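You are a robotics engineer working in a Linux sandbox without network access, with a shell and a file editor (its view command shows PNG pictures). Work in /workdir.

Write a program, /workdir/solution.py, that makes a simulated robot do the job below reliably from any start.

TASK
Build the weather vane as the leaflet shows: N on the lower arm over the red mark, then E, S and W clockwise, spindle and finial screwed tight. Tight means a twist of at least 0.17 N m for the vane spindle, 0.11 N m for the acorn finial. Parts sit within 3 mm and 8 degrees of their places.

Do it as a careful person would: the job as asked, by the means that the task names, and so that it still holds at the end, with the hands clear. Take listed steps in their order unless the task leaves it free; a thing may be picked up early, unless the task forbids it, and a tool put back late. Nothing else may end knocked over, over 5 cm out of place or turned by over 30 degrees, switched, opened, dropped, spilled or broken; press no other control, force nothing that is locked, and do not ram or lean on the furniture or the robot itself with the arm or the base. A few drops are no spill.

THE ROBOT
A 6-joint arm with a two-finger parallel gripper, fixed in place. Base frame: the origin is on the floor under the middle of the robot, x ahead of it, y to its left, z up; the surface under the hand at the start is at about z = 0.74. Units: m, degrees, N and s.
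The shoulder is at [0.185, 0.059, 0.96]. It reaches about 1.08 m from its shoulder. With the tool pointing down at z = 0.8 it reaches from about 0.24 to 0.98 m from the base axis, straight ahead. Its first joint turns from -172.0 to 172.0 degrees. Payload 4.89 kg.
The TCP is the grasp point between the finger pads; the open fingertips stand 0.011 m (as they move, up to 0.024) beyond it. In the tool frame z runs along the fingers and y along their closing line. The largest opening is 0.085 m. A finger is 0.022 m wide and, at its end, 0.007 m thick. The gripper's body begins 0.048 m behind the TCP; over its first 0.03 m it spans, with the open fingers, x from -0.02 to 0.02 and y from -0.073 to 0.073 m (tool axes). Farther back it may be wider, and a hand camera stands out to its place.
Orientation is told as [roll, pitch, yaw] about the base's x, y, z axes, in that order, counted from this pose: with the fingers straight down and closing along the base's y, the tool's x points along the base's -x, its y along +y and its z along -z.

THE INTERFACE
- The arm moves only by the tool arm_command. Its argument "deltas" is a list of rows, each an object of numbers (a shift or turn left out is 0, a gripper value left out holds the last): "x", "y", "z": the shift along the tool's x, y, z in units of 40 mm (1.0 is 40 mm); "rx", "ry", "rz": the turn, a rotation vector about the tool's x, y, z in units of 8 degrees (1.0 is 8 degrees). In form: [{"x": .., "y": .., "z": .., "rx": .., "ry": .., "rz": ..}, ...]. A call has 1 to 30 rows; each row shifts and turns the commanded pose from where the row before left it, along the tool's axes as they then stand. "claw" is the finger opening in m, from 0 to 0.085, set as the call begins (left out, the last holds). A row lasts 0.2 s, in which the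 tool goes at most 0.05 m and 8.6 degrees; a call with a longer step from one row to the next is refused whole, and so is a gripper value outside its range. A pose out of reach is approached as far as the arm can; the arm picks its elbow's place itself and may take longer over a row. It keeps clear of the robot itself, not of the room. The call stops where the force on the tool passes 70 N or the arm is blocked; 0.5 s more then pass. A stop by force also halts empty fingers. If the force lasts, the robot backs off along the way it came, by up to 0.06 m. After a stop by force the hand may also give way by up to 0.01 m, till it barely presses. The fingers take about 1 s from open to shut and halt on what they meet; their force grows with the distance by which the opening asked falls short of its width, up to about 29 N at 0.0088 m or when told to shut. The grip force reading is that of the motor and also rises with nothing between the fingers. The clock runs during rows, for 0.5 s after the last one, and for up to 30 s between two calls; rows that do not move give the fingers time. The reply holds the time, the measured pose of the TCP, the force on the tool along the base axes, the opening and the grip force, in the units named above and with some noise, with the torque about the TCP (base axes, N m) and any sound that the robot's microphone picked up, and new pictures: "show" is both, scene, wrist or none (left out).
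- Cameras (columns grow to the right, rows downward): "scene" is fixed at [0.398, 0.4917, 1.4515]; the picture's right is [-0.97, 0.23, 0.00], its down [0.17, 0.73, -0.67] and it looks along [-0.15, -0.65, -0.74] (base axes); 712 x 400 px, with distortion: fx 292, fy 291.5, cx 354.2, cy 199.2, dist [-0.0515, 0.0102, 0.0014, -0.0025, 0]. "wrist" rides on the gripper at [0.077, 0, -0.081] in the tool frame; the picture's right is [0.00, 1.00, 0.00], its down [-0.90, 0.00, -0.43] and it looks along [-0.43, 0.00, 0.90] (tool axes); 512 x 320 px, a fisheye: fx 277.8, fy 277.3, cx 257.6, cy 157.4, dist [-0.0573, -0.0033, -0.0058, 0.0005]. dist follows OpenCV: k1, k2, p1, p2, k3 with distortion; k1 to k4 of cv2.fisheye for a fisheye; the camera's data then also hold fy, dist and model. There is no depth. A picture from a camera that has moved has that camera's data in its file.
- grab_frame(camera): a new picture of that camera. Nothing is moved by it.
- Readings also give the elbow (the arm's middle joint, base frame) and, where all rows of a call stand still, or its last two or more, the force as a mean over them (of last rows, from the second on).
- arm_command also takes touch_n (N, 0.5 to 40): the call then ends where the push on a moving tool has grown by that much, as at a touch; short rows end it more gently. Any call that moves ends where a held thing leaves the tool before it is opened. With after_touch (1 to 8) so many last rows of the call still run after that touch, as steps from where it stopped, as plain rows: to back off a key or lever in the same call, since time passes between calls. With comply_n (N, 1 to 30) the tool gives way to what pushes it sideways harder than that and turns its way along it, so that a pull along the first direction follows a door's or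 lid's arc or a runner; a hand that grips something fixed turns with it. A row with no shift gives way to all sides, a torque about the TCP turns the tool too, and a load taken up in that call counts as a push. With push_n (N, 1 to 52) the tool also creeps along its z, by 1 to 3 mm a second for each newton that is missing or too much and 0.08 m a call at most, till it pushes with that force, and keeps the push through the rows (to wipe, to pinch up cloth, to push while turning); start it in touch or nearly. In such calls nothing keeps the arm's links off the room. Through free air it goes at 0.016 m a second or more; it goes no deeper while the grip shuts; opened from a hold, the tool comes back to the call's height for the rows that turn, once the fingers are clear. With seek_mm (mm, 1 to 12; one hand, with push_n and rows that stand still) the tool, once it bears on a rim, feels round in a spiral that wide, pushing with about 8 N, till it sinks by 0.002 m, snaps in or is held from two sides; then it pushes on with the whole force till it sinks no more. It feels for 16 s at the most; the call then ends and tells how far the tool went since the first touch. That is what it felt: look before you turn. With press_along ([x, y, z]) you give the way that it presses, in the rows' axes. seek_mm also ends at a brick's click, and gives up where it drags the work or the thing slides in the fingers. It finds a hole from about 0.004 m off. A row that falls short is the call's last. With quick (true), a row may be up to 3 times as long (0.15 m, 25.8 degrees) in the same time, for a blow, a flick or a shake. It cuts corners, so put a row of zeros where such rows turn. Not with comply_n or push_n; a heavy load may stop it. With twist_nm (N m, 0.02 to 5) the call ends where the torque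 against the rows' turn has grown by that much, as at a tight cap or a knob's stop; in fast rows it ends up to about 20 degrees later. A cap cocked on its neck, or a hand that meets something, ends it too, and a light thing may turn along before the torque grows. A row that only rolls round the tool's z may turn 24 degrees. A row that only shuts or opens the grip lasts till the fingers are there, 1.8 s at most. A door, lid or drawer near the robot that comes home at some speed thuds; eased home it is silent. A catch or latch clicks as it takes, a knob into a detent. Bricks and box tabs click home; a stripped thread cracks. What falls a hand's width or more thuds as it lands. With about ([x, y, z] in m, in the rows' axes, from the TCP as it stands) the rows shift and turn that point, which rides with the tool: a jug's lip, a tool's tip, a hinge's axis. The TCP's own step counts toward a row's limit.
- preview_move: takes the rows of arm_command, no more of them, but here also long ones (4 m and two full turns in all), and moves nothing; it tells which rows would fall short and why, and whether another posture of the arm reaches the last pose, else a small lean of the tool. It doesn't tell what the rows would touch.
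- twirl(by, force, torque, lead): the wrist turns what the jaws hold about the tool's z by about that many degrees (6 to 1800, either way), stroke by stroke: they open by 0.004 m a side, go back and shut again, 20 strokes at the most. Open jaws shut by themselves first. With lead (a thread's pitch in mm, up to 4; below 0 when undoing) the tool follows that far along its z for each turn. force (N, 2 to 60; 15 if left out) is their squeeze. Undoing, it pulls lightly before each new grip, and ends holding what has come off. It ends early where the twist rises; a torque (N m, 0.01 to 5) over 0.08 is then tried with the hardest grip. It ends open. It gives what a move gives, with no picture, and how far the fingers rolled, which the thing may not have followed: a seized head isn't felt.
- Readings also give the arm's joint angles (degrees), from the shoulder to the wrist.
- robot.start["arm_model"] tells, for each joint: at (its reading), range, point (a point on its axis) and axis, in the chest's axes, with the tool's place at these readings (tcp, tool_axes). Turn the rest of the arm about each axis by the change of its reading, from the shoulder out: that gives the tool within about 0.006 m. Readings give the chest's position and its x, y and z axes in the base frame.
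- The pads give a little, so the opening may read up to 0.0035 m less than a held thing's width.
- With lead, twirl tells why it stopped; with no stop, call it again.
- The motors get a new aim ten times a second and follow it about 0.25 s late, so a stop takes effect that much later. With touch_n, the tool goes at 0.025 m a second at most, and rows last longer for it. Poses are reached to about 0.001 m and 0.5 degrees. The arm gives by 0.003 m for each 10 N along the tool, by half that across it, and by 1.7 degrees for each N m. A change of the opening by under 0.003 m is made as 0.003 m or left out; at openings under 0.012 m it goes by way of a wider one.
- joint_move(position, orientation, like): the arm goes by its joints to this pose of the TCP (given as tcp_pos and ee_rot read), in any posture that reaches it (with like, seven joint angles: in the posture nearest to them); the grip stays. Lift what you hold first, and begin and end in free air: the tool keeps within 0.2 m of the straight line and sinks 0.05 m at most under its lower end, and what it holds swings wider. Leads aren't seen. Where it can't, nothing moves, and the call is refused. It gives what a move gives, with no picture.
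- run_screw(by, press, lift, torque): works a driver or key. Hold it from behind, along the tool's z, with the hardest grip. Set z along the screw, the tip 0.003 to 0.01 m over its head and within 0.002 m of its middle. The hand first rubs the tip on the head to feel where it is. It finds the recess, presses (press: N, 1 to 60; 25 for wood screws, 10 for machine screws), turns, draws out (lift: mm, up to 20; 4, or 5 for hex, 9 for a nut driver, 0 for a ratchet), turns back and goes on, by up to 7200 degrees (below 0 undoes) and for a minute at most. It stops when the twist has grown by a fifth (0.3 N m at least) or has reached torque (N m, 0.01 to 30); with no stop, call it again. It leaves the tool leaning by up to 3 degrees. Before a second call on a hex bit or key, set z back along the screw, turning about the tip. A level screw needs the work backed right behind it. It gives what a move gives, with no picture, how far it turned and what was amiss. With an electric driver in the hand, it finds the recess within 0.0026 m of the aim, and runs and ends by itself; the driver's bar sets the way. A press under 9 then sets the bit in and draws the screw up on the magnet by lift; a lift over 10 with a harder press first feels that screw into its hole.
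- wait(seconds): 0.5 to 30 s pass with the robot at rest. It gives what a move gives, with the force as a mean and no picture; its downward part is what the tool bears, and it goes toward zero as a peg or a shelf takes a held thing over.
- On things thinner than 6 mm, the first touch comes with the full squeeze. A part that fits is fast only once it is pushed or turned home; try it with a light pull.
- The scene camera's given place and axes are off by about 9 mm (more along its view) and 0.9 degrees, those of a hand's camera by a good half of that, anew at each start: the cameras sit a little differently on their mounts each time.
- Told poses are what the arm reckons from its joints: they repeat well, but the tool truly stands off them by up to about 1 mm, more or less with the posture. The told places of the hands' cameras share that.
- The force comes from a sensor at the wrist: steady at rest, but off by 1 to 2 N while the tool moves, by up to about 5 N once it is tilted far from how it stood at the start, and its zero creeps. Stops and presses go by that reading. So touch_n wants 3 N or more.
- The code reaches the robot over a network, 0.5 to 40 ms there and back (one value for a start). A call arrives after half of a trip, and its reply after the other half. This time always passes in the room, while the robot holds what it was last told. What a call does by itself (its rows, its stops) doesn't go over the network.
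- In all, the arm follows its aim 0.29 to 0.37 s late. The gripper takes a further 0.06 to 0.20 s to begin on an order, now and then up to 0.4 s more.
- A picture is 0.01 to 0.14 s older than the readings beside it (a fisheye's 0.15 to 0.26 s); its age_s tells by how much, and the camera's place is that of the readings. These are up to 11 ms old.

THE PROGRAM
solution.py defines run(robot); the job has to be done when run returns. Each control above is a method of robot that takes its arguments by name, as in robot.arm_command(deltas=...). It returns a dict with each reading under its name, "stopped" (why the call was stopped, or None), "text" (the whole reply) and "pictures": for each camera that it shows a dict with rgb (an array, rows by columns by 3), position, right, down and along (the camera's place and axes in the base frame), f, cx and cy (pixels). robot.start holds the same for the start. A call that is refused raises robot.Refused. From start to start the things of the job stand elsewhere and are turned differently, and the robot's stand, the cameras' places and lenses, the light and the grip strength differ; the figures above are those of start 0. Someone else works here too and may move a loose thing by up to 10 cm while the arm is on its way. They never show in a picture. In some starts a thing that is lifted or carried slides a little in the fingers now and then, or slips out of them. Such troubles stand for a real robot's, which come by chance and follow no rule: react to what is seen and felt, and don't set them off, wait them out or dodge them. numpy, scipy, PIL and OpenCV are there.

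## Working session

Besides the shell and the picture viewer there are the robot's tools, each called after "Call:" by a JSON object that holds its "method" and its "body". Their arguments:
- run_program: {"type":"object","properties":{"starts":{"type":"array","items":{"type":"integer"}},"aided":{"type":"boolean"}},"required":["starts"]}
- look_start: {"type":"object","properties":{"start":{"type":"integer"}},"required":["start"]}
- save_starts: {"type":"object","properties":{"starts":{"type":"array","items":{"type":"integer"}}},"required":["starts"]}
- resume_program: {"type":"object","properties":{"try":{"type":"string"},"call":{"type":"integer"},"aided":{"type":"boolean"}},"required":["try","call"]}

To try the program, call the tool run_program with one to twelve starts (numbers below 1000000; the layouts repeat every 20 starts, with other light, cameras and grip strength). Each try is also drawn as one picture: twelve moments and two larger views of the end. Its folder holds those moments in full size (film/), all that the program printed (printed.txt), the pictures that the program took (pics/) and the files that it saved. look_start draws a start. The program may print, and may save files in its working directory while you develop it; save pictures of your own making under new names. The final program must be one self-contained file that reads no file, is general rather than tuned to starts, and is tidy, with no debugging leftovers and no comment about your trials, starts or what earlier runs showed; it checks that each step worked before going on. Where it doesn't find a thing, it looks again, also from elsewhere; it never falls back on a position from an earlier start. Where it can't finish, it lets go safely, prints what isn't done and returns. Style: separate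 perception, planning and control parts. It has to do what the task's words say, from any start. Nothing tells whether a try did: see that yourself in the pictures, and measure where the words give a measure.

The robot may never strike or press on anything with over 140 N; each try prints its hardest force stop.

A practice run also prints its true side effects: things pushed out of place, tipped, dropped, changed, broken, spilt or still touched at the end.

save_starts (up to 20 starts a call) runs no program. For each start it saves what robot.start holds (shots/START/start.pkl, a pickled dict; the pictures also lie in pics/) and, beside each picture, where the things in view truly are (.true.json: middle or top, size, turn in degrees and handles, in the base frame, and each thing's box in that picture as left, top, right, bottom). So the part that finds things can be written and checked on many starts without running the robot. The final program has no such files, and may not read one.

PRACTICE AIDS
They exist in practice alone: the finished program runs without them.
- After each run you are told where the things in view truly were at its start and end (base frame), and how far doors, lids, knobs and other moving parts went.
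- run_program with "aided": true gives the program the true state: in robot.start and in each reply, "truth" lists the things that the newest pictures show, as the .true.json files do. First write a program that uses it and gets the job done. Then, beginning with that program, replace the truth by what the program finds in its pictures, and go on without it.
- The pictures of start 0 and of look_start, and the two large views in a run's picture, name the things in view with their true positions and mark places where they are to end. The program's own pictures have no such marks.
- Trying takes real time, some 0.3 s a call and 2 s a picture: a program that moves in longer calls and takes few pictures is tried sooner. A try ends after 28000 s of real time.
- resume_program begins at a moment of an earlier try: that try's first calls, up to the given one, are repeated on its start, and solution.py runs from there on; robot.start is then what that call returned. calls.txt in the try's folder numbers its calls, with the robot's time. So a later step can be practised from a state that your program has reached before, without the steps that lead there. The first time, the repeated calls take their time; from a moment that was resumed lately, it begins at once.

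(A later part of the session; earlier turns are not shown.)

View /workdir/pics/m.png

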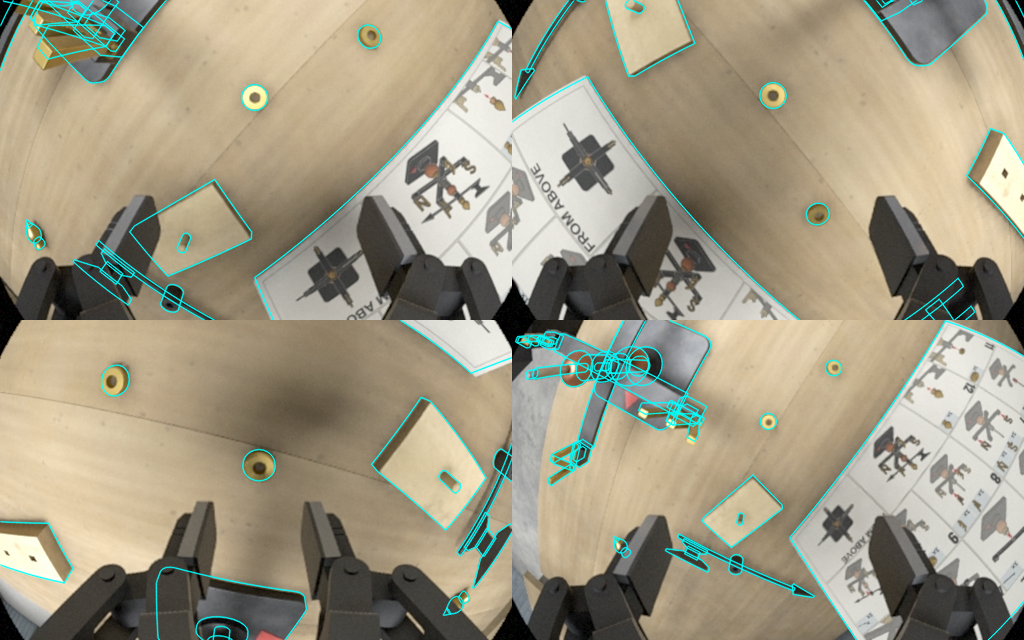

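```bash
cd /workdir; wc -l src/*; cat build.sh; cat src/a_base* src/b_kit*
```

```text
  107 src/a_base.py
  243 src/b_kit.py
   29 src/c_camera.py
  208 src/d_see.py
  243 src/e_find.py
   99 src/f_bench.py
  344 src/g_plan.py
  139 src/h_hand.py
  160 src/i_scout.py
  350 src/j_job.py
 1922 total
#!/bin/bash
cd /workdir; cat src/[a-z]_*.py > solution.py; for f in "$@"; do cat dev/$f.py >> solution.py; done; python -c "import ast;ast.parse(open('solution.py').read())"; wc -l solution.py
"""Builds the weather vane of the leaflet with a six-joint arm and its hand camera.

The file has five parts: geometry and the kit's shapes, perception, planning, control, and the job itself.
Lengths are in metres and angles in degrees; the kit's drawings are written in millimetres.
"""
from collections import Counter
from contextlib import suppress
from dataclasses import dataclass, replace
from functools import cached_property, lru_cache
from itertools import product

import cv2
import numpy as np
from scipy.spatial import ConvexHull, cKDTree
from scipy.spatial.transform import Rotation

# ======================================================================================================================
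# Geometry
# ======================================================================================================================

MM = 0.001
TABLE_Z = 0.74
X, Y, UP = np.eye(3)
FINGERS_DOWN = np.diag([-1.0, 1.0, -1.0])


def unit(v):
    return v / (np.linalg.norm(v, axis=-1, keepdims=True) + 1e-12)


def wrap(angle):
    return (angle + 180.0) % 360.0 - 180.0


def heading(angle):
    return np.array([np.cos(np.radians(angle)), np.sin(np.radians(angle)), 0.0])


def bearing(v):
    return float(np.degrees(np.arctan2(v[1], v[0])))


def angle_between(a, b):
    return float(np.degrees(np.arccos(np.clip(unit(a) @ unit(b), -1.0, 1.0))))


def turn(rotvec):
    """Rotation matrix of a rotation vector in degrees."""
    return cv2.Rodrigues(np.radians(np.asarray(rotvec, float)))[0]


def rotvec_of(rotation):
    return Rotation.from_matrix(rotation).as_rotvec(degrees=True)


def swing(a, b):
    """Rotation vector of the shortest turn from direction a to direction b."""
    return unit(np.cross(a, b)) * angle_between(a, b)


class Pose:
    """A rigid placement: position p and rotation matrix R."""

    def __init__(self, p=(0.0, 0.0, 0.0), R=None):
        self.p = np.array(p, float)
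        self.R = np.eye(3) if R is None else R

    def __mul__(self, other):
        return Pose(self.p + self.R @ other.p, self.R @ other.R)

    def __call__(self, points):
        return np.asarray(points) @ self.R.T + self.p

    def inverse(self):
        return Pose(-self.R.T @ self.p, self.R.T)

    def shifted(self, shift):
        return Pose(self.p + shift, self.R)

    def raised(self, height):
        return self.shifted(UP * height)

    def turned(self, rotvec, about=None):
        about = self.p if about is None else about
        R = turn(rotvec)
        return Pose(about + R @ (self.p - about), R @ self.R)

    def gap(self, other):
        """Distance and angle to another pose."""
        return float(np.linalg.norm(self.p - other.p)), float(np.linalg.norm(rotvec_of(self.R.T @ other.R)))

    @property
    def yaw(self):
        return bearing(self.R[:, 0])

    @property
    def lean(self):
        return angle_between(self.R[:, 2], UP)


def upright(p, yaw=0.0):
    return Pose(p, turn(UP * yaw))


def hand_rotation(yaw, tilt=0.0):
    """Fingers down, the camera behind them as seen along yaw; a positive tilt swings the fingers away from it."""
    return turn(UP * yaw) @ turn(Y * -tilt) @ FINGERS_DOWN


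# ======================================================================================================================
# The kit: every part is a set of convex pieces, with its origin at the bottom of its hole or tenon and z up as built
# ======================================================================================================================

def lathe(*profile, sides=24):
    """Solid of revolution through (radius, height) pairs."""
    return np.vstack([[heading(a) * r + UP * z for a in np.arange(sides) * 360 / sides] for r, z in profile]) * MM


def block(xs, ys, zs):
    return np.array(list(product(xs, ys, zs)), float) * MM


def plate(outline, thickness):
    """Upright plate with an outline in x and z."""
    return np.array([(x, y, z) for x, z in outline for y in (-thickness / 2, thickness / 2)], float) * MM


def ball(radius, height):
    heights = radius * np.sin(np.linspace(-1, 1, 11) * np.arcsin(height / 2 / radius))
    return lathe(*[(np.sqrt(radius ** 2 - z ** 2), z + height / 2) for z in heights])


def letter(*strokes):
    """A letter on its bar and tenon; each stroke is a convex outline in x and z."""
    return [block((-6, 6), (-3, 3), (0, 16)), block((-17, 17), (-3, 3), (16, 20))] + [plate(s, 6) for s in strokes]


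def bar(x0, x1, z0, z1):
    return list(product((x0, x1), (z0, z1)))


def slant(x0, z0, x1, z1, half):
    return [(x0 - half, z0), (x0 + half, z0), (x1 - half, z1), (x1 + half, z1)]


def bent(*spine):
    """Strokes, 6 mm wide, along a curved line."""
    spine = np.array(spine, float)
    side = unit(np.gradient(spine, axis=0))[:, ::-1] * (3, -3)
    return [np.vstack([spine[i:i + 2] + side[i:i + 2], spine[i:i + 2] - side[i:i + 2]]) for i in range(len(spine) - 1)]


def skin(piece, spacing):
    """Points that cover the surface of a convex piece about evenly."""
    points = []
    for a, b, c in piece[ConvexHull(piece).simplices]:
        n = int(max(np.linalg.norm(b - a), np.linalg.norm(c - a), np.linalg.norm(c - b)) / spacing * 2) + 1
        u, v = np.triu_indices(n + 1)
        points.append(a + np.outer(u, b - a) / n + np.outer(n - v, c - a) / n)
    points = np.vstack([piece] + points)
    return points[np.unique(np.round(points / spacing), axis=0, return_index=True)[1]]


@dataclass(frozen=True)
class Grip:
    """Where the pads take a part (mm): the point between them, their closing line, the width there, and how far the
    fingertips should reach past that point."""
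    point: tuple
    axis: tuple
    width: float
    depth: float


@dataclass(eq=False)
class Kind:
    """A sort of part. Its rests are the turns about its x axis in which it can lie on the table, its tips those from
    which it falls to a more upright rest. Its last pieces may be polished, and then mirror what is around them."""
    name: str
    tone: str
    pieces: list
    grips: tuple = ()
    rests: tuple = (0,)
    tips: tuple = ()
    round: bool = False
    polished: int = 0
    spacing: float = 3 * MM

    @cached_property
    def cloud(self):
        return np.vstack([skin(piece, self.spacing) for piece in self.pieces])

    @cached_property
    def corners(self):
        return np.vstack(self.pieces)

    @cached_property
    def middle(self):
        return (self.corners.min(0) + self.corners.max(0)) / 2

    @cached_property
    def radius(self):
        return float(np.linalg.norm(self.corners - self.middle, axis=1).max())

    def resting(self, rest, place=(0.0, 0.0), yaw=0.0):
        """The pose in which the part lies on the table with its middle over the place."""
        R = turn(UP * yaw) @ turn(X * rest)
        p = np.array([place[0], place[1], 0.0]) - R @ self.middle
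        p[2] = TABLE_Z - (self.corners @ R[2]).min()
        return Pose(p, R)


@dataclass(eq=False)
class Thing:
    kind: Kind
    pose: Pose

    @property
    def middle(self):
        return self.pose(self.kind.middle)

    @property
    def cloud(self):
        return self.pose(self.kind.cloud)

    @property
    def bottom(self):
        return float(self.pose(self.kind.corners)[:, 2].min())

    @property
    def rest(self):
        """The rest of its kind that is nearest to how it lies."""
        return min(self.kind.rests, key=lambda rest: angle_between(turn(X * rest)[2], self.pose.R[2]))


def round_part(name, tone, pieces, grip, rests, tips=()):
    height, width, depth = grip
    return Kind(name, tone, pieces, (Grip((0, 0, height), Y, width, depth),), rests, tips, round=True)


def letter_part(name, pieces, aside, *edge_grips):
    """A letter is taken by its faces, off-centre if a pad could wedge between its strokes; lying flat, by its edges."""
    grips = Grip((aside, 0, 48), Y, 6, 12), Grip((0, 0, 18), X, 34, 1.8), *edge_grips
    return Kind(name, "brass", pieces, grips, (0, 90, -90))


PLATE = np.array([heading(quarter + a) * 14 + heading(quarter + 45) * 54 * np.sqrt(2) + UP * z
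                  for quarter in (0, 90, 180, 270) for a in range(0, 91, 18) for z in (0, 12)]) * MM
FOOT = Kind("foot", "iron", [PLATE, lathe((7.8, 12), (7.8, 92)), block((-5.5, 5.5), (-5.5, 5.5), (92, 106)),
                             lathe((4, 106), (4, 125), sides=12)], spacing=4 * MM)
MARK = Kind("red mark", "copper", [np.array([(x, y, z) for x, y in ((35, -15.5), (35, 15.5), (65, 0))
                                             for z in (12, 12.3)]) * MM])
SKIRT = round_part("iron skirt", "iron", [lathe((26, 0), (26, 6), (21, 10), (13, 15)), lathe((13, 15), (12.5, 22))],
                   (3.5, 52, 2.3), (0, 180, 130), (45, 130))
LARGE_BALL = round_part("large copper ball", "copper", [ball(24, 42)], (21, 48, 17), (0, 90))
COLLAR = round_part("wide brass collar", "brass", [lathe((12, 0), (14.5, 4), (14.5, 11), (12, 15))],
                    (7.5, 29, 6), (0, 90))
ARM = Kind("compass arm", "iron", [block((-94, 94), (-11, 11), (0, 8)), block((94, 116), (-8.5, 8.5), (0, 20)),
                                   block((-116, -94), (-8.5, 8.5), (0, 20))],
           (Grip((0, 0, 4), Y, 22, 2.8), Grip((0, 5, 4), UP, 8, 2)), (0, 90, 180), (50, 140))
WASHER = round_part("iron washer", "iron", [lathe((15.6, 0), (15.6, 8))], (4, 31, 2.8), (0,))
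SPINDLE = Kind("spindle", "iron", [lathe((12, 0), (12, 30)), lathe((4, 30), (4, 98), sides=12),
                                   lathe((3, 98), (3, 107), sides=12)],
               (Grip((0, 0, 51), Y, 8, 11), Grip((0, 0, 20), Y, 24, 7)), (0, 90), round=True, polished=2)
NORTH = letter_part("letter N", letter(bar(-17, -11, 20, 63), bar(11, 17, 20, 63), slant(13.3, 20, -13.3, 63, 3.7)),
                    4, Grip((0, 0, 40), X, 34, 1.8))
EAST = letter_part("letter E", letter(bar(-17, -11, 20, 63), bar(-11, 17, 20, 26), bar(-11, 11.5, 38.5, 44.5),
                                      bar(-11, 17, 57, 63)), 0, Grip((-2.75, 0, 41.5), X, 28.5, 1.8))
SOUTH = letter_part("letter S", letter(*bent((12, 55), (7, 59), (0, 60), (-7, 59), (-12, 55.5), (-13, 50), (-10, 45),
                                             (10, 38), (13, 33), (12, 27), (7, 23.5), (0, 23), (-7, 24), (-12, 28))),
                    0, Grip((-0.5, 0, 54.5), X, 30, 1.8))
WEST = letter_part("letter W", letter(slant(-10.5, 20, -21.3, 63, 3.2), slant(-10.5, 20, 0, 54, 3.2),
                                      slant(10.5, 20, 0, 54, 3.2), slant(10.5, 20, 21.3, 63, 3.2)),
                   0, Grip((0, 0, 45), X, 42, 1.8))
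SMALL_BALL = round_part("small copper ball", "copper", [ball(16, 28)], (14, 32, 11), (0, 90))
RING = round_part("small brass ring", "brass", [lathe((8, 0), (10, 2.5), (10, 5.5), (8, 8))], (4, 20, 2.8), (0,))
ARROW = Kind("vane arrow", "iron",
             [lathe((10, 0), (10, 26)), lathe((3, -100), (3, 108), sides=10) @ turn(Y * 90).T + UP * 13 * MM,
              plate([(107, 1.5), (107, 24.5), (150, 13)], 4),
              plate([(-90, 15), (-50, 15), (-50, 20), (-60, 27), (-80, 27), (-90, 20)], 4),
              plate(bar(-80, -60, 27, 42), 4), plate([(-84, 42), (-54, 42), (-40, 50), (-40, 56), (-107, 56)], 4)],
             (Grip((0, 0, 16), Y, 20, 10), Grip((0, 0, 23), X, 20, 3), Grip((-24, 0, 13), UP, 6, 7),
              Grip((24, 0, 13), UP, 6, 7)), (0, 90, -90))
FINIAL = round_part("acorn finial", "brass",
                    [lathe((8, 0), (9, 1.5), (9, 4), (7, 10)),
                     lathe((7, 10), (10, 13), (11.6, 16.5), (12, 20), (11, 24), (8.5, 28.5), (5.5, 32.5)),
                     lathe((5.5, 32.5), (0.7, 41))], (19.5, 24, 7), (0, 83))
LETTERS = (NORTH, SOUTH, EAST, WEST)
RACK = Kind("letter rack", "pale", [block((-140, 140), (-30, 30), (0, 24))], spacing=4 * MM)
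RACK_SLOTS = [Pose((x * MM, 0, 9 * MM)) for x in (-105, -35, 35, 105)]
FIXTURES = (RACK,
            Kind("peg block", "pale", [block((-50, 50), (-30, 30), (0, 12)), lathe((4, 12), (4, 32), sides=8)]),
            Kind("cradle", "pale", [block((54, 66), (-50, 50), (0, 12)), block((-66, -54), (-50, 50), (0, 12)),
                                    block((-54, 54), (-12, 12), (0, 4))]))
LEAFLET = Kind("leaflet", "white", [np.array([(x, y + s * 0.47, 15 + s * 0.883) for x in (-210, 210)
                                              for y in (0, 8) for s in (0, 300)]) * MM], spacing=10 * MM)

# The gripper in the tool frame, as boxes (low corner, high corner).
EYE = Pose((0.077, 0.0, -0.081), np.array([(0, 1, 0), (-0.9026, 0, -0.4305), (-0.4305, 0, 0.9026)]).T)
MAX_OPENING = 0.085


def fingertip(opening):
    """How far the fingertips stand beyond the TCP."""
    return float(np.interp(opening / MM, (0, 12, 25, 40, 55, 70, 85), (23.8, 24.4, 24, 22.4, 19.6, 15.9, 10.5))) * MM


def finger_boxes(opening):
    inner, tip = opening / 2 / MM, fingertip(opening) / MM
    right = np.array([((-11, inner, tip - 12), (11, inner + 7.5, tip)),
                      ((-11, inner, tip - 38), (11, inner + 13, tip - 12)),
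                      ((-14, inner + 2, tip - 52), (14, inner + 26, tip - 37)),
                      ((-20, inner + 8, -60), (20, inner * 0.6 + 46, tip - 50))]) * MM
    left = right * (1, -1, 1)
    return np.sort(np.vstack([right, left]), axis=1)


def hand_boxes(opening):
    span = 63 + 10 * opening / MAX_OPENING
    body = np.array([((-20, -span, -78), (20, span, -48)), ((-38, -44, -150), (38, 44, -78)),
                     ((-46, -46, -300), (46, 46, -150)), ((55, -22, -120), (108, 22, -66))]) * MM
    return np.vstack([finger_boxes(opening), body])


@dataclass(frozen=True)
class Step:
    """One part of the leaflet (mm over the table): the height of its seat, the height at which it meets its post or
    socket, where it stands and how it is turned against the red mark, and for a screw the twist that is tight."""
    kind: Kind
    seat: float
    entry: float
    place: tuple = (0, 0)
    yaw: float = 0.0
    tight: float = 0.0

    def thing(self, foot):
        return Thing(self.kind, foot * upright(np.array([*self.place, self.seat]) * MM, self.yaw))

    def goals(self, foot):
        """All poses of the part that look the same."""
        pose = self.thing(foot).pose
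        spacing = 15 if self.kind.round else 180 if self.kind is ARM else 360
        return [pose.turned(UP * spin) for spin in range(0, 360, spacing)]


STEPS = (Step(SKIRT, 12, 125), Step(LARGE_BALL, 34, 125), Step(COLLAR, 76, 125),
         Step(ARM, 92, 125), Step(ARM, 100, 125, yaw=90), Step(WASHER, 108, 125), Step(SPINDLE, 116, 125, tight=0.17),
         Step(NORTH, 97, 112, (105, 0)), Step(SOUTH, 97, 112, (-105, 0)),
         Step(EAST, 105, 120, (0, -105), 90), Step(WEST, 105, 120, (0, 105), 90),
         Step(SMALL_BALL, 146, 223), Step(RING, 174, 223), Step(ARROW, 182, 223), Step(RING, 208, 223),
         Step(FINIAL, 216, 223, tight=0.11))
```

```bash
cd /workdir; cat src/c_camera* src/d_see*
```

```text
# ======================================================================================================================
# Perception
# ======================================================================================================================

class Camera:
    """The hand's fisheye as it stood for one picture."""

    def __init__(self, picture):
        u, _, v = np.linalg.svd(np.array([picture["right"], picture["down"], picture["along"]], float).T)
        self.told = self.pose = Pose(picture["position"], u @ v)
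        self.focal = np.array([picture["f"], picture["fy"]], float)
        self.middle = np.array([picture["cx"], picture["cy"]], float)
        self.dist = np.array(picture["dist"], float)

    def correct(self, mount):
        """Applies the mount's error: a shift and a rotation vector in the camera's own axes."""
        self.pose = self.told * Pose(mount[:3], turn(mount[3:]))

    def project(self, points):
        return self.project_local((np.asarray(points) - self.pose.p) @ self.pose.R)

    def project_local(self, q):
        radius = np.hypot(q[..., 0], q[..., 1]) + 1e-12
        angle = np.minimum(np.arctan2(radius, q[..., 2]), 1.25)
        a2, k = angle * angle, self.dist
        scale = angle * (1 + a2 * (k[0] + a2 * (k[1] + a2 * (k[2] + a2 * k[3])))) / radius
        return q[..., :2] * scale[..., None] * self.focal + self.middle


def ramp(values, low, high):
    return np.clip((values - low) / (high - low), 0.0, 1.0)


def sample(image, pixels):
    """Bilinear values of an image at an array of (column, row) pairs; zero outside it."""
    flat = np.asarray(pixels, np.float32).reshape(-1, 2)
    padded = np.zeros((len(flat) // 1024 + 1, 1024, 2), np.float32)
    padded.reshape(-1, 2)[:len(flat)] = flat
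    values = cv2.remap(image, padded, None, cv2.INTER_LINEAR)
    return values.reshape(-1, *image.shape[2:])[:len(flat)].reshape(np.shape(pixels)[:-1] + image.shape[2:])


def disc(radius):
    return cv2.getStructuringElement(cv2.MORPH_ELLIPSE, (2 * radius + 1, 2 * radius + 1))


def contours(camera, pieces, pose, step=3.0):
    """For each convex piece the points of its outline, about step pixels apart: in the room and in the picture."""
    view = unit(pose(np.vstack(pieces).mean(0)) - camera.pose.p)
    frame = turn(swing(UP, view))
    loops = []
    for piece in pieces:
        corners = pose(piece)
        local = (corners - camera.pose.p) @ frame
        flat = local[:, :2] / np.maximum(local[:, 2:], 1e-3)
        order = cv2.convexHull(np.float32(flat * 1000), returnPoints=False)[:, 0]
        order = np.append(order, order[0])
        length = np.append(0, np.cumsum(np.linalg.norm(np.diff(camera.project(corners[order]), axis=0), axis=1)))
        marks = np.union1d(length, np.arange(0, length[-1], step))
        points = np.stack([np.interp(marks, length, corners[order, i]) for i in range(3)], axis=1)
        loops.append((points, camera.project(points)))
    return loops


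def paint(shape, loops):
    mask = np.zeros(shape, np.uint8)
    for _, pixels in loops:
        cv2.fillPoly(mask, [np.int32(np.round(pixels * 16))], 1, shift=4)
    return mask


class Picture:
    """A picture of the hand camera, with its colours told against the table's wood."""

    def __init__(self, data, tool, opening, load=None):
        self.camera = Camera(data)
        self.rgb = np.array(data["rgb"], np.uint8)
        self.shape = self.rgb.shape[:2]
        self.tool, self.opening, self.load = tool, opening, load

    def mount(self, error, margin):
        """Takes on the camera's calibration and marks the pixels that the hand leaves free."""
        self.camera.correct(error)
        rows, columns = np.indices(self.shape)
        in_lens = np.hypot(columns - self.camera.middle[0], rows - self.camera.middle[1]) < 0.92 * self.camera.focal[0]
        boxes = [np.array(list(product(*box.T))) for box in finger_boxes(self.opening)]
        hidden = paint(self.shape, [contours(self.camera, [box], self.tool, 12)[0] for box in boxes])
        hidden = cv2.dilate(hidden, disc(margin)) | self.covered_by([self.load] if self.load else [], 8)
        self.free = np.uint8(in_lens & (hidden == 0))
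        self.free[[0, 1, -2, -1]] = self.free[:, [0, 1, -2, -1]] = 0

    def covered_by(self, things, margin=1):
        loops = [loop for t in things if self.faces(t) for loop in contours(self.camera, t.kind.pieces, t.pose, 12)]
        return cv2.dilate(paint(self.shape, loops), disc(margin))

    def faces(self, thing):
        ray = thing.middle - self.camera.pose.p
        spread = np.degrees(np.arctan2(thing.kind.radius, np.linalg.norm(ray)))
        return angle_between(ray, self.camera.pose.R[:, 2]) < 55 + spread

    def develop(self, wood):
        """Makes, for each material, a map of how much a pixel is of it (tones) and one that drops at its rim (edges)."""
        smooth = cv2.GaussianBlur(np.float32(self.rgb), (0, 0), 0.7)
        for _ in range(2):
            r, g, b = np.moveaxis(smooth / wood, 2, 0)
            level = (r + g) / 2 + 6
            yellow, red = ((r + g) / 2 - b) / level, (r - g) / level
            like_wood = (abs(yellow) < 0.13) & (abs(red) < 0.08) & (level > 30) & (self.free > 0)
            fine = smooth[like_wood & (smooth[..., 0] < 245)]
            if len(fine) > 5000:
                wood = np.float32(np.median(fine / fine[:, 1:2], axis=0))
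        light = local_mean(r, like_wood)
        for _ in range(2):
            light = local_mean(r, like_wood & (r > 0.8 * light) & (r < 1.15 * light))
        shade = r / light
        copper = ramp(red - 0.3 * np.maximum(yellow, 0), 0.08, 0.2)
        brass = ramp(yellow, 0.12, 0.28) * (1 - copper)
        grey = ramp(-yellow, 0.12, 0.28)
        iron = np.maximum(ramp(-shade, -0.8, -0.55), grey * ramp(-shade, -1.0, -0.85)) * (1 - brass) * (1 - copper)
        pale = ramp(np.maximum(r, b) / light, 1.09, 1.19) * (1 - brass) * (1 - copper)
        tones = {"iron": iron, "brass": brass, "copper": copper, "pale": pale, "wood": like_wood,
                 "white": grey * ramp(shade, 0.6, 0.85)}
        r, g, b = np.moveaxis(cv2.GaussianBlur(np.float32(self.rgb), (0, 0), 0.6) / wood / light[..., None], 2, 0)
        edges = {"iron": 0.35 * b - r, "brass": (r + g) / 2 - b, "copper": r - g, "white": b - r, "pale": g,
                 "dark": -0.3 * np.log((r + g + b) / 3 + 0.06)}
        self.tones = {name: np.uint8(values * 255.0) for name, values in tones.items()}
        self.edges = {name: np.int16(np.clip(values, -30, 30) * 1000) for name, values in edges.items()}
        return wood

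    def tone(self, name):
        return self.tones[name] * np.float32(1 / 255)

    def edge(self, name, pixels):
        return sample(self.edges[name], pixels) * np.float32(0.001)


def local_mean(values, chosen):
    """Smooth mean of the chosen pixels, carried on over the gaps between them."""
    small = cv2.resize(np.dstack([values * chosen, chosen]).astype(np.float32), None, fx=0.25, fy=0.25,
                       interpolation=cv2.INTER_AREA)
    both = cv2.GaussianBlur(small, (0, 0), 3) + 0.02 * cv2.GaussianBlur(small, (0, 0), 12) + (1e-4, 1e-6)
    return cv2.resize(np.float32(both[..., 0] / both[..., 1]), values.shape[::-1], interpolation=cv2.INTER_LINEAR)


def wood_colour(pictures):
    """The table's colour, with green as one: the warm share of what the pictures show, short of brass and copper."""
    colours = np.vstack([cv2.blur(np.float32(p.rgb), (5, 5))[::4, ::4][p.free[::4, ::4] > 0] for p in pictures])
    colours = colours[(colours[:, 1] > 25) & (colours[:, 0] < 245)]
    warmth = colours[:, 0] / (colours[:, 2] + 1)
    colours = colours[(warmth > np.percentile(warmth, 78)) & (warmth < np.percentile(warmth, 94))]
    return np.float32(np.median(colours / colours[:, 1:2], axis=0))


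def edge_offsets(picture, thing, reach, free):
    """Where the picture's edges lie against a thing's outline.

    Gives for each outline point: its place, the outward pixels per metre that it moves, the edge's outward offset in
    pixels, the edge's strength (0 to 1) and the length of outline that the point stands for."""
    camera = picture.camera
    loops = contours(camera, thing.kind.pieces, thing.pose)
    solid = np.float32(paint(picture.shape, loops))
    points = np.vstack([(p[1:] + p[:-1]) / 2 for p, _ in loops])
    steps = np.vstack([np.diff(uv, axis=0) for _, uv in loops])
    normal = unit(steps[:, ::-1] * (1, -1))
    pixels = camera.project(points)
    seen = (sample(solid, pixels + 2.2 * normal) < 0.3) & (sample(free, pixels + 2 * normal) > 0.99) \
        & (sample(free, pixels - 2 * normal) > 0.99)
    points, steps, normal, pixels = points[seen], steps[seen], normal[seen], pixels[seen]
    offsets = np.arange(-reach - 1.5, reach + 1.6, 0.5)
    across = pixels[:, None] + offsets[:, None] * normal[:, None]
    sideways = unit(steps)[:, None] * 0.8
    profile = sum(picture.edge(thing.kind.tone, across + k * sideways) for k in (-1, 0, 1)) / 3
    drop = (profile[:, :-4] - profile[:, 4:]) * (sample(free, across[:, 2:-2]) > 0.5)
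    best = 1 + np.argmax((drop * np.exp(-0.5 * (offsets[2:-2] / reach) ** 2))[:, 1:-1], axis=1)
    before, peak, after = (drop[np.arange(len(best)), best + k] for k in (-1, 0, 1))
    fraction = np.clip(0.5 * (before - after) / np.minimum(before - 2 * peak + after, -1e-6), -1, 1)
    offset = offsets[2:-2][best] + 0.5 * fraction
    slope = np.stack([((camera.project(points + axis * 1e-4) - pixels) * normal).sum(1) / 1e-4 for axis in np.eye(3)], 1)
    return points, slope, offset, ramp(peak, 0.03, 0.12), np.linalg.norm(steps, axis=1) / 3


def robust_step(jacobian, offset, weight, scale, prior_offset, prior_sigma):
    """Least-squares step that fits the offsets, heeds the priors and pays little attention to strays."""
    step = np.zeros(jacobian.shape[1])
    for spread in (3 * scale, 1.5 * scale, scale, scale):
        w = weight / (1 + ((offset - jacobian @ step) / spread) ** 2) ** 2
        step = np.linalg.solve(jacobian.T * w @ jacobian + np.diag(prior_sigma ** -2.0),
                               jacobian.T * w @ offset + prior_offset / prior_sigma ** 2)
    return step


def fit(thing, pictures, slack, reaches=(6, 3, 2), masks=None):
    """Moves a thing so that its outline meets the edges in the pictures.

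    slack holds how far it may be expected to shift along x, y, z and turn about them. Gives the moved thing and the
    share of its visible outline that lies on an edge."""
    masks = masks or [p.free for p in pictures]
    slack = np.array(slack, float) + 1e-7
    moved, total, support = Thing(thing.kind, thing.pose), np.zeros(6), 0.0
    for reach in reaches:
        found = [edge_offsets(p, moved, reach, m) for p, m in zip(pictures, masks) if p.faces(moved)]
        if sum(len(f[0]) for f in found) < 6:
            return moved, 0.0
        points, slope, offset, strength, length = (np.concatenate(part) for part in zip(*found))
        weight = strength * length
        jacobian = np.hstack([slope, np.radians(np.cross(points - moved.middle, slope)), np.ones((len(offset), 1))])
        step = robust_step(jacobian, offset, weight, 0.4 + reach / 4, np.append(-total, 0), np.append(slack, 0.1))
        moved = Thing(thing.kind, moved.pose.turned(step[3:6], moved.middle).shifted(step[:3]))
        total += step[:6]
        support = float(np.mean((abs(offset - jacobian @ step) < 1) & (weight > 0)))
    return moved, support


def calibrate(foot, pictures):
    """Finds how the camera sits on its mount, together with the foot's pose, from pictures of the foot."""
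    error = np.zeros(6)
    sigma = np.array([0.006] * 3 + [0.8] * 3 + [0.02, 0.02, 0.0007, 5.0, 0.3, 0.3])
    for reach in (22, 16, 10, 6, 4, 3, 2, 2):
        rows = []
        for picture in pictures:
            picture.mount(error, 10)
            eye = picture.camera.pose
            for column, kind in enumerate((FOOT, MARK)):
                points, slope, offset, strength, length = edge_offsets(picture, Thing(kind, foot), reach, picture.free)
                local = slope @ eye.R
                rows.append(np.column_stack([-local, -np.radians(np.cross((points - eye.p) @ eye.R, local)), slope,
                                             np.radians(np.cross(points - foot.p, slope)[:, 2]),
                                             np.tile(np.eye(2)[column], (len(offset), 1)), offset, strength * length]))
        rows = np.vstack(rows)
        prior = np.concatenate([-error, [0, 0, TABLE_Z - foot.p[2], 0, 0, 0]])
        step = robust_step(rows[:, :12], rows[:, 12], rows[:, 13], 0.3 + reach / 5, prior, sigma)
        error += step[:6]
        foot = foot.turned(UP * step[9]).shifted(step[6:9])
    misfit = abs(rows[:, 12] - rows[:, :12] @ step)[rows[:, 13] > 0.3]
    return error, foot, float(np.median(misfit))
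```

```bash
cd /workdir; cat src/e_find*
```

```text
class Map:
    """A patch of the table seen from above: the pictures' tones, laid on level planes and averaged."""

    def __init__(self, pictures, masks, corners, cell):
        self.pictures, self.masks, self.cell = pictures, masks, cell
        self.low = np.min(corners, axis=0)[:2]
        self.shape = tuple(np.int32(np.ptp(corners, axis=0)[:2] / cell / 4 + 1) * 4)
        self.layers = {}

    def places(self, cells):
        return self.low + np.asarray(cells) * self.cell

    def layer(self, tone, height):
        """The tone's mean at a height over the table; one half where nothing was seen."""
        if (tone, height) not in self.layers:
            coarse = self.places(np.moveaxis(np.indices(np.array(self.shape) // 4), 0, 2) * 4 + 1.5)
            points = np.dstack([coarse, np.full(coarse.shape[:2], TABLE_Z + height)])
            total, weights = np.full(self.shape, 0.005, np.float32), np.full(self.shape, 0.01, np.float32)
            for picture, mask in zip(self.pictures, self.masks):
                nearness = (0.4 / np.linalg.norm(points - picture.camera.pose.p, axis=2)) ** 4
                pixels = cv2.resize(np.float32(picture.camera.project(points)), self.shape[::-1])
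                weight = cv2.remap(mask, pixels, None, cv2.INTER_LINEAR) * cv2.resize(nearness, self.shape[::-1])
                total += weight * cv2.remap(picture.tone(tone), pixels, None, cv2.INTER_LINEAR)
                weights += weight
            self.layers[tone, height] = total / weights
        return self.layers[tone, height]

    def from_front(self, places, yaw):
        """Whether a board at these places would turn its face to the robot and to the cameras."""
        eye = np.mean([picture.camera.pose.p[:2] for picture in self.pictures], axis=0)
        return np.minimum(unit(places) @ heading(yaw + 90)[:2], unit(places - eye) @ heading(yaw + 90)[:2]) > 0.3

    def matches(self, kind, rest, table, count):
        """The resting poses on the table whose probes meet the tones best."""
        anchor, offsets, heights, weights = probes(kind, rest, self.cell)
        levels, level_of = np.unique(heights, return_inverse=True)
        border = int(np.linalg.norm(offsets, axis=1).max()) + 2
        layers = np.stack([self.layer(kind.tone, height) for height in levels])
        stride = 2 if kind.radius > 0.03 else 1
        seeds = np.argwhere(cv2.dilate(np.uint8(layers.max(0) > 0.55), disc(3))[::stride, ::stride]) * stride
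        seeds = seeds[inside(table, self.places(seeds), 0.0)]
        if not len(seeds):
            return []
        layers = np.pad(layers, ((0, 0), (border, border), (border, border)), constant_values=0.5)
        step = np.clip(np.degrees(2 * self.cell / kind.radius), 2.5, 15)
        yaws = [0.0] if kind.round and rest % 180 == 0 else np.arange(0, 360, step)
        starts, scores = np.ravel_multi_index((0 * seeds[:, 0], *(seeds + border).T), layers.shape), []
        for yaw in yaws:
            cells = np.int32(np.round(offsets @ turn(UP * yaw)[:2, :2].T))
            steps = (level_of * layers.shape[1] + cells[:, 0]) * layers.shape[2] + cells[:, 1]
            scores.append(layers.ravel()[starts[:, None] + steps] @ weights)
            if kind is LEAFLET:
                scores[-1] *= self.from_front(self.places(seeds), yaw)
        best, score, found = np.argmax(scores, axis=0), np.max(scores, axis=0), []
        while len(found) < count and score.max() > 0.12:
            i = np.argmax(score)
            place = self.places(seeds[i]) - turn(UP * yaws[best[i]])[:2, :2] @ anchor
            found.append((score[i], kind.resting(rest, place, yaws[best[i]])))
            score[np.linalg.norm(seeds - seeds[i], axis=1) * self.cell < 0.025] = 0
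        return found


@lru_cache(maxsize=None)
def probes(kind, rest, cell):
    """Test points in and around a resting part: their anchor, offsets from it in cells, heights and weights."""
    pose, half = kind.resting(rest).raised(-TABLE_Z), int(kind.radius / cell) + 6
    clouds, sections = [pose(skin(piece, kind.spacing)) for piece in kind.pieces], []
    for height in np.array([4, 12, 22, 35, 50, 70, 95, 150, 210]) * MM:
        section = np.zeros((2 * half, 2 * half), np.uint8)
        for cloud in clouds:
            slab = cloud[abs(cloud[:, 2] - height) < max(kind.spacing, 3.5 * MM), 1::-1]
            if len(slab):
                cv2.fillPoly(section, [cv2.convexHull(np.int32((slab / cell + half) * 16))], 1, shift=4)
        around = cv2.dilate(section, disc(4)) - cv2.dilate(section, disc(2))
        sections.append([np.insert(np.argwhere(mask) - float(half), 2, height, axis=1) for mask in (section, around)])
    solid, around = (np.vstack(part) for part in zip(*sections))
    solid, around = (part[np.linspace(0, len(part) - 1, 90, dtype=int)] for part in (solid, around))
    anchor = solid[np.argmin(np.hypot(solid[:, 0], solid[:, 1])), :2]
    both = np.vstack([solid, around])
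    return anchor * cell, both[:, :2] - anchor, both[:, 2], np.repeat(np.float32([1, -1]) / 90, 90)


def inside(polygon, points, margin):
    """Which points lie at least a margin inside a convex polygon."""
    sides = ConvexHull(polygon).equations
    return (np.asarray(points)[..., :2] @ sides[:, :2].T + sides[:, 2]).max(axis=-1) < -margin


def find_table(pictures, start):
    """The outline of the wooden top that lies nearest to the hand's start."""
    top = Map(pictures, [p.free for p in pictures], [start[:2] - 1.1, start[:2] + 1.1], 4 * MM)
    wood = cv2.morphologyEx(np.uint8(top.layer("wood", 0.0) > 0.65), cv2.MORPH_OPEN, disc(6))
    _, labels, stats, _ = cv2.connectedComponentsWithStats(wood)
    cells = np.argwhere((labels > 0) & (stats[labels, cv2.CC_STAT_AREA] * top.cell ** 2 > 0.08))
    if not len(cells):
        return None
    nearest = cells[np.argmin(np.linalg.norm(top.places(cells) - start[:2], axis=1))]
    return top.places(cv2.convexHull(np.int32(np.argwhere(labels == labels[tuple(nearest)])))[:, 0])


@dataclass
class Verdict:
    """The share of a thing that is in view, how much more of its tone lies within its outline than around it, the share of its
    outline that lies on edges, and how much of the pictures it accounts for."""
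    in_view: float
    contrast: float
    support: float
    merit: float

    def bears_out(self, kind):
        return self.contrast > 0.28 and self.merit > 0 and (self.support > 0.45 or not kind.grips)


class Sighting:
    """What a set of pictures shows, as its things are accounted for one by one."""

    def __init__(self, pictures, table, known):
        self.pictures, self.table, self.known = pictures, table, []
        self.tops = [np.zeros(p.shape, np.uint8) for p in pictures]
        self.claims = [{"iron": 1 - paint(p.shape, [(None, p.camera.project(rim(table)))])} for p in pictures]
        for thing in known:
            self.account_for(thing)

    def account_for(self, thing):
        self.known.append(thing)
        for picture, top, claims in zip(self.pictures, self.tops, self.claims):
            if not picture.faces(thing):
                continue
            for loop in contours(picture.camera, thing.kind.pieces, thing.pose, 12):
                covered = cv2.dilate(paint(picture.shape, [loop]), disc(8 if thing.kind is LEAFLET else 2))
                np.maximum(top, covered * np.uint8(np.clip((loop[0][:, 2].max() - TABLE_Z) / MM, 0, 255)), out=top)
                claims[thing.kind.tone] = claims.get(thing.kind.tone, 0) | covered

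    def mask(self, index, tone, height):
        """The pixels of a picture in which something new of that tone and at that height would show."""
        lower = self.tops[index] < int(np.clip((height - TABLE_Z) / MM, 1, 255))
        return self.pictures[index].free * lower * (self.claims[index].get(tone, 0) == 0)

    def best_views(self, thing, count=6):
        """The indices of the pictures that show most of a thing."""
        points, ranked = thing.cloud[::len(thing.kind.cloud) // 40 + 1], []
        for i, p in enumerate(self.pictures):
            share = sample(p.free, p.camera.project(points)).mean() if p.faces(thing) else 0.0
            if share > 0.3:
                ranked.append((share / np.linalg.norm(thing.middle - p.camera.pose.p), i))
        return [i for _, i in sorted(ranked, reverse=True)[:count]]

    def judge(self, thing):
        """Weighs a thing against the pictures."""
        kind, sums, size = thing.kind, np.zeros(8), 0.0
        matt = Thing(replace(kind, pieces=kind.pieces[:len(kind.pieces) - kind.polished]), thing.pose)
        for i in self.best_views(thing):
            picture = self.pictures[i]
            mask, own = self.mask(i, kind.tone, thing.middle[2]), picture.tone(kind.tone)
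            loops = contours(picture.camera, kind.pieces, thing.pose, 6)
            whole, solid = paint(picture.shape, loops), paint(picture.shape, loops[:len(matt.kind.pieces)]) > 0
            around = cv2.dilate(whole, disc(5)) > cv2.dilate(whole, disc(2))
            bare = np.maximum(picture.tone("wood"), self.claims[i].get("pale", 0))[solid]
            votes = mask[whole > 0] @ own[whole > 0] - mask[solid] @ ((1 - own[solid]) * (0.3 + 0.7 * bare))
            size += votes * (np.linalg.norm(thing.middle - picture.camera.pose.p) / picture.camera.focal[0]) ** 2
            _, _, offset, strength, length = edge_offsets(picture, matt, 3, mask)
            sums += (mask[solid] @ own[solid], max(mask[solid].sum(), 0.4 * picture.free[solid].sum()),
                     mask[around] @ own[around], mask[around].sum(),
                     length @ (np.minimum(2 * strength, 1) * ramp(-abs(offset), -1.6, -0.8)), length.sum(),
                     mask[solid].sum(), solid.sum())
        within, around, support, in_view = sums[0::2] / np.maximum(sums[1::2], 1.0)
        return Verdict(in_view, within - around, support, size * (0.1 + support))

    def settled(self, thing):
        """The thing in its nearest rest: on the table, or if it is small, on the plate or fixture under its middle."""
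        kind, floor = thing.kind, TABLE_Z
        if kind.radius < 0.06 and not (kind in LETTERS and thing.rest == 0):
            bases = [base.pose(base.kind.pieces[0]) for base in self.known if base.kind in (FOOT, *FIXTURES)]
            floor = max((base[:, 2].max() for base in bases if inside(base[:, :2], thing.middle, 0.0)), default=floor)
        return Thing(kind, kind.resting(thing.rest, thing.middle, thing.pose.yaw).raised(floor - TABLE_Z))

    def refine(self, thing, reaches=(5, 3, 2)):
        """Fits a loose thing to the edges. It is taken to be at rest, unless they show it propped up on something."""
        kind, views = thing.kind, self.best_views(thing)
        pictures, masks = [self.pictures[i] for i in views], [self.mask(i, kind.tone, thing.middle[2]) for i in views]
        if kind.grips:
            tipping = 6.0 if kind.radius > 0.1 else 0.0
            thing, _ = fit(thing, pictures, (0.01, 0.01, 0.008, tipping, tipping, 10.0), reaches, masks)
            reaches = reaches[-1:]
        level = self.settled(thing)
        if np.median(abs(thing.cloud - level.cloud)[:, 2]) > 3 * MM and thing.middle[2] > level.middle[2]:
            props = [other.cloud for other in self.known if other.kind is not LEAFLET]
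            if kind.radius > 0.1 or any(np.linalg.norm(p - thing.middle, axis=1).min() < kind.radius for p in props):
                return thing
        return fit(level, pictures, (0.01, 0.01, 0, 0, 0, 10.0), reaches, masks)[0]

    def search(self, kinds, corners, hints=()):
        """Finds things of these kinds within a patch of the table, those first that account for most."""
        wanted, found, cell = list(kinds), [], 6 * MM if LEAFLET in kinds else 2 * MM
        while wanted:
            guesses, maps = [], {}
            for kind in dict.fromkeys(wanted):
                if kind.tone not in maps:
                    masks = [self.mask(i, kind.tone, TABLE_Z + 0.03) for i in range(len(self.pictures))]
                    maps[kind.tone] = Map(self.pictures, masks, corners, cell)
                matches = [m for rest in kind.rests for m in maps[kind.tone].matches(kind, rest, self.table, 7)]
                best = max((score for score, _ in matches), default=0.0)
                poses = [self.settled(Thing(kind, pose)).pose for score, pose in matches if score > 0.55 * best]
                poses += [hint.pose for hint in hints if hint.kind is kind or {kind, hint.kind} <= set(LETTERS)]
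                if kind in LETTERS:
                    poses += [pose.turned(UP * 180, pose(kind.middle)) for pose in poses if pose.lean < 45]
                guesses += [self.refine(Thing(kind, pose)) for pose in distinct(poses)]
            taken = self.choose(guesses, wanted)
            if not taken:
                break
            found += taken
        return found

    def choose(self, guesses, wanted):
        """Takes the best guesses in turn, and strikes their kinds off the wanted list."""
        ranked, taken = [(np.inf, guess) for guess in guesses], []
        while ranked:
            _, guess = ranked.pop()
            if guess.kind not in wanted:
                continue
            verdict = self.judge(guess)
            if not verdict.bears_out(guess.kind):
                continue
            if ranked and verdict.merit < ranked[-1][0]:
                ranked = sorted(ranked + [(verdict.merit, guess)], key=lambda entry: entry[0])
                continue
            taken.append(self.refine(guess, (3, 2)))
            wanted.remove(guess.kind)
            self.account_for(taken[-1])
        return taken


def distinct(poses):
    return [pose for i, pose in enumerate(poses)
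            if not any(distance < 3 * MM and angle < 8 for distance, angle in map(pose.gap, poses[:i]))]


def rim(polygon):
    """Points along the table's outline."""
    loop = np.vstack([np.linspace(a, b, 8) for a, b in zip(polygon, np.roll(polygon, -1, axis=0))])
    return np.insert(loop, 2, TABLE_Z, axis=1)
```

```bash
cd /workdir; cat src/f_bench*
```

```text
class Bench:
    """What is known of the table: its outline, the things on it, and how far the vane is built."""

    def __init__(self):
        self.table, self.foot, self.facing = None, None, None
        self.fixed, self.loose, self.built = [], [], []

    def vane(self, steps=None):
        steps = self.built if steps is None else steps
        return [Thing(FOOT, self.foot)] + [step.thing(self.foot) for step in steps] if self.foot else []

    def things(self):
        return self.fixed + self.loose + self.vane()

    def missing(self, held=None):
        """The kinds of the parts that are neither built in nor seen to lie somewhere."""
        wanted = Counter(step.kind for step in STEPS if step not in self.built) + Counter(FIXTURES)
        return list((wanted - Counter(thing.kind for thing in self.loose + self.fixed + [held] * bool(held))).elements())

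    def sighting(self, pictures, things):
        return Sighting(pictures, self.table, things + self.vane() + [Thing(MARK, self.foot)])

    def find_leaflet(self, pictures):
        """Finds the leaflet or fits it afresh. Its lower edge shows best, so it is slid along that to meet its sides."""
        sighting, known = Sighting(pictures, self.table, []), [t for t in self.fixed if t.kind is LEAFLET]
        for board in known or Sighting(pictures, self.table, []).search([LEAFLET], self.table):
            views = [pictures[i] for i in sighting.best_views(board, 8)]
            starts = [Thing(LEAFLET, board.pose * Pose(X * shift)) for shift in np.arange(-0.12, 0.13, 0.015)]
            fits = [fit(start, views, (0.01, 0.01, 0, 0, 0, 3.0), (8, 4, 2)) for start in starts]
            self.fixed = [max(fits, key=lambda pair: pair[1])[0]] + [t for t in self.fixed if t not in known]

    def find_foot(self, pictures):
        """Searches the whole table for the foot; the red mark tells which way it is turned."""
        leaflet = [thing for thing in self.fixed if thing.kind is LEAFLET]
        found = Sighting(pictures, self.table, leaflet).search([FOOT], self.table)
        if found:
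            plain = Sighting(pictures, self.table, [])
            self.foot = max((found[0].pose.turned(UP * quarter) for quarter in (0, 90, 180, 270)),
                            key=lambda pose: plain.judge(Thing(MARK, pose)).contrast)
        return bool(found)

    def track_foot(self, pictures):
        """Fits the foot afresh; tells whether the pictures show it about where it was."""
        others = self.loose + self.vane()[1:]
        masks = [picture.free * (1 - picture.covered_by(others, 3)) for picture in pictures]
        foot, support = fit(Thing(FOOT, self.foot), pictures, (0.006, 0.006, 0, 0, 0, 4.0), (9, 5, 3, 2), masks)
        if support > 0.5:
            self.foot = foot.pose
        return support > 0.5

    def update(self, pictures, corners, doubted=()):
        """Finds anew the doubted things, those that the pictures deny and those that are missing."""
        sighting = self.sighting(pictures, [thing for thing in self.fixed if thing.kind is LEAFLET])
        for things in (self.fixed, self.loose):
            hints = [Thing(NORTH, rack.pose * slot) for rack in self.fixed if rack.kind is RACK for slot in RACK_SLOTS]
            for thing in sorted(things, key=lambda t: -t.kind.radius):
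                verdict = sighting.judge(thing)
                if thing in doubted or (verdict.in_view > 0.6 and verdict.contrast < 0.1):
                    things.remove(thing)
                    hints.append(thing)
                elif thing.kind is not LEAFLET:
                    sighting.account_for(thing)
            kinds = [kind for kind in self.missing() if (kind in FIXTURES) == (things is self.fixed)]
            things += map(self.faced, sighting.search(kinds, corners, hints))

    def last_look(self, thing, picture):
        """The small shift that a picture shows a part to have against its known pose, or None if it has moved."""
        sighting = self.sighting([picture], [other for other in self.fixed + self.loose if other is not thing])
        seen, _ = fit(thing, [picture], (0.003, 0.003, 0, 0, 0, 0.0 if thing.kind.round and not thing.rest else 2.0),
                      (7, 4, 2), [sighting.mask(0, thing.kind.tone, thing.middle[2])])
        verdict = sighting.judge(seen)
        if verdict.in_view < 0.25:
            return Pose()
        if np.linalg.norm(seen.middle - thing.middle) < 4 * MM and verdict.contrast > 0.2 and verdict.support > 0.3:
            return seen.pose * thing.pose.inverse()
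        return None

    def faced(self, thing):
        """The W looks alike from both sides; it is taken to face the way the other letters do."""
        if thing.kind in LETTERS and thing.pose.lean < 20:
            if thing.kind is not WEST:
                self.facing = thing.pose.yaw
            elif self.facing is not None and abs(wrap(thing.pose.yaw - self.facing)) > 90:
                return Thing(WEST, thing.pose.turned(UP * 180))
        return thing

    def seen_on_vane(self, step, pictures):
        """The part as the pictures show it at or above its seat, or None."""
        sighting = Sighting(pictures, self.table, [])
        expected = step.thing(self.foot)
        others = [other for other in self.vane([s for s in self.built if s != step]) if other.middle[2] > expected.middle[2]]
        masks = [picture.free * (1 - picture.covered_by(others, 2)) for picture in pictures]
        starts = [Thing(step.kind, expected.pose.raised(h * MM)) for h in np.arange(0, step.entry - step.seat + 6, 6)]
        fits = [fit(start, pictures, (0.0015, 0.0015, 0.004, 0, 0, 6.0), (5, 3, 2), masks)[0] for start in starts]
        verdict, seen = max(((sighting.judge(thing), thing) for thing in fits), key=lambda pair: pair[0].merit)
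        self.verdict = verdict
        return seen if verdict.contrast > 0.3 or verdict.support > 0.2 else None
```

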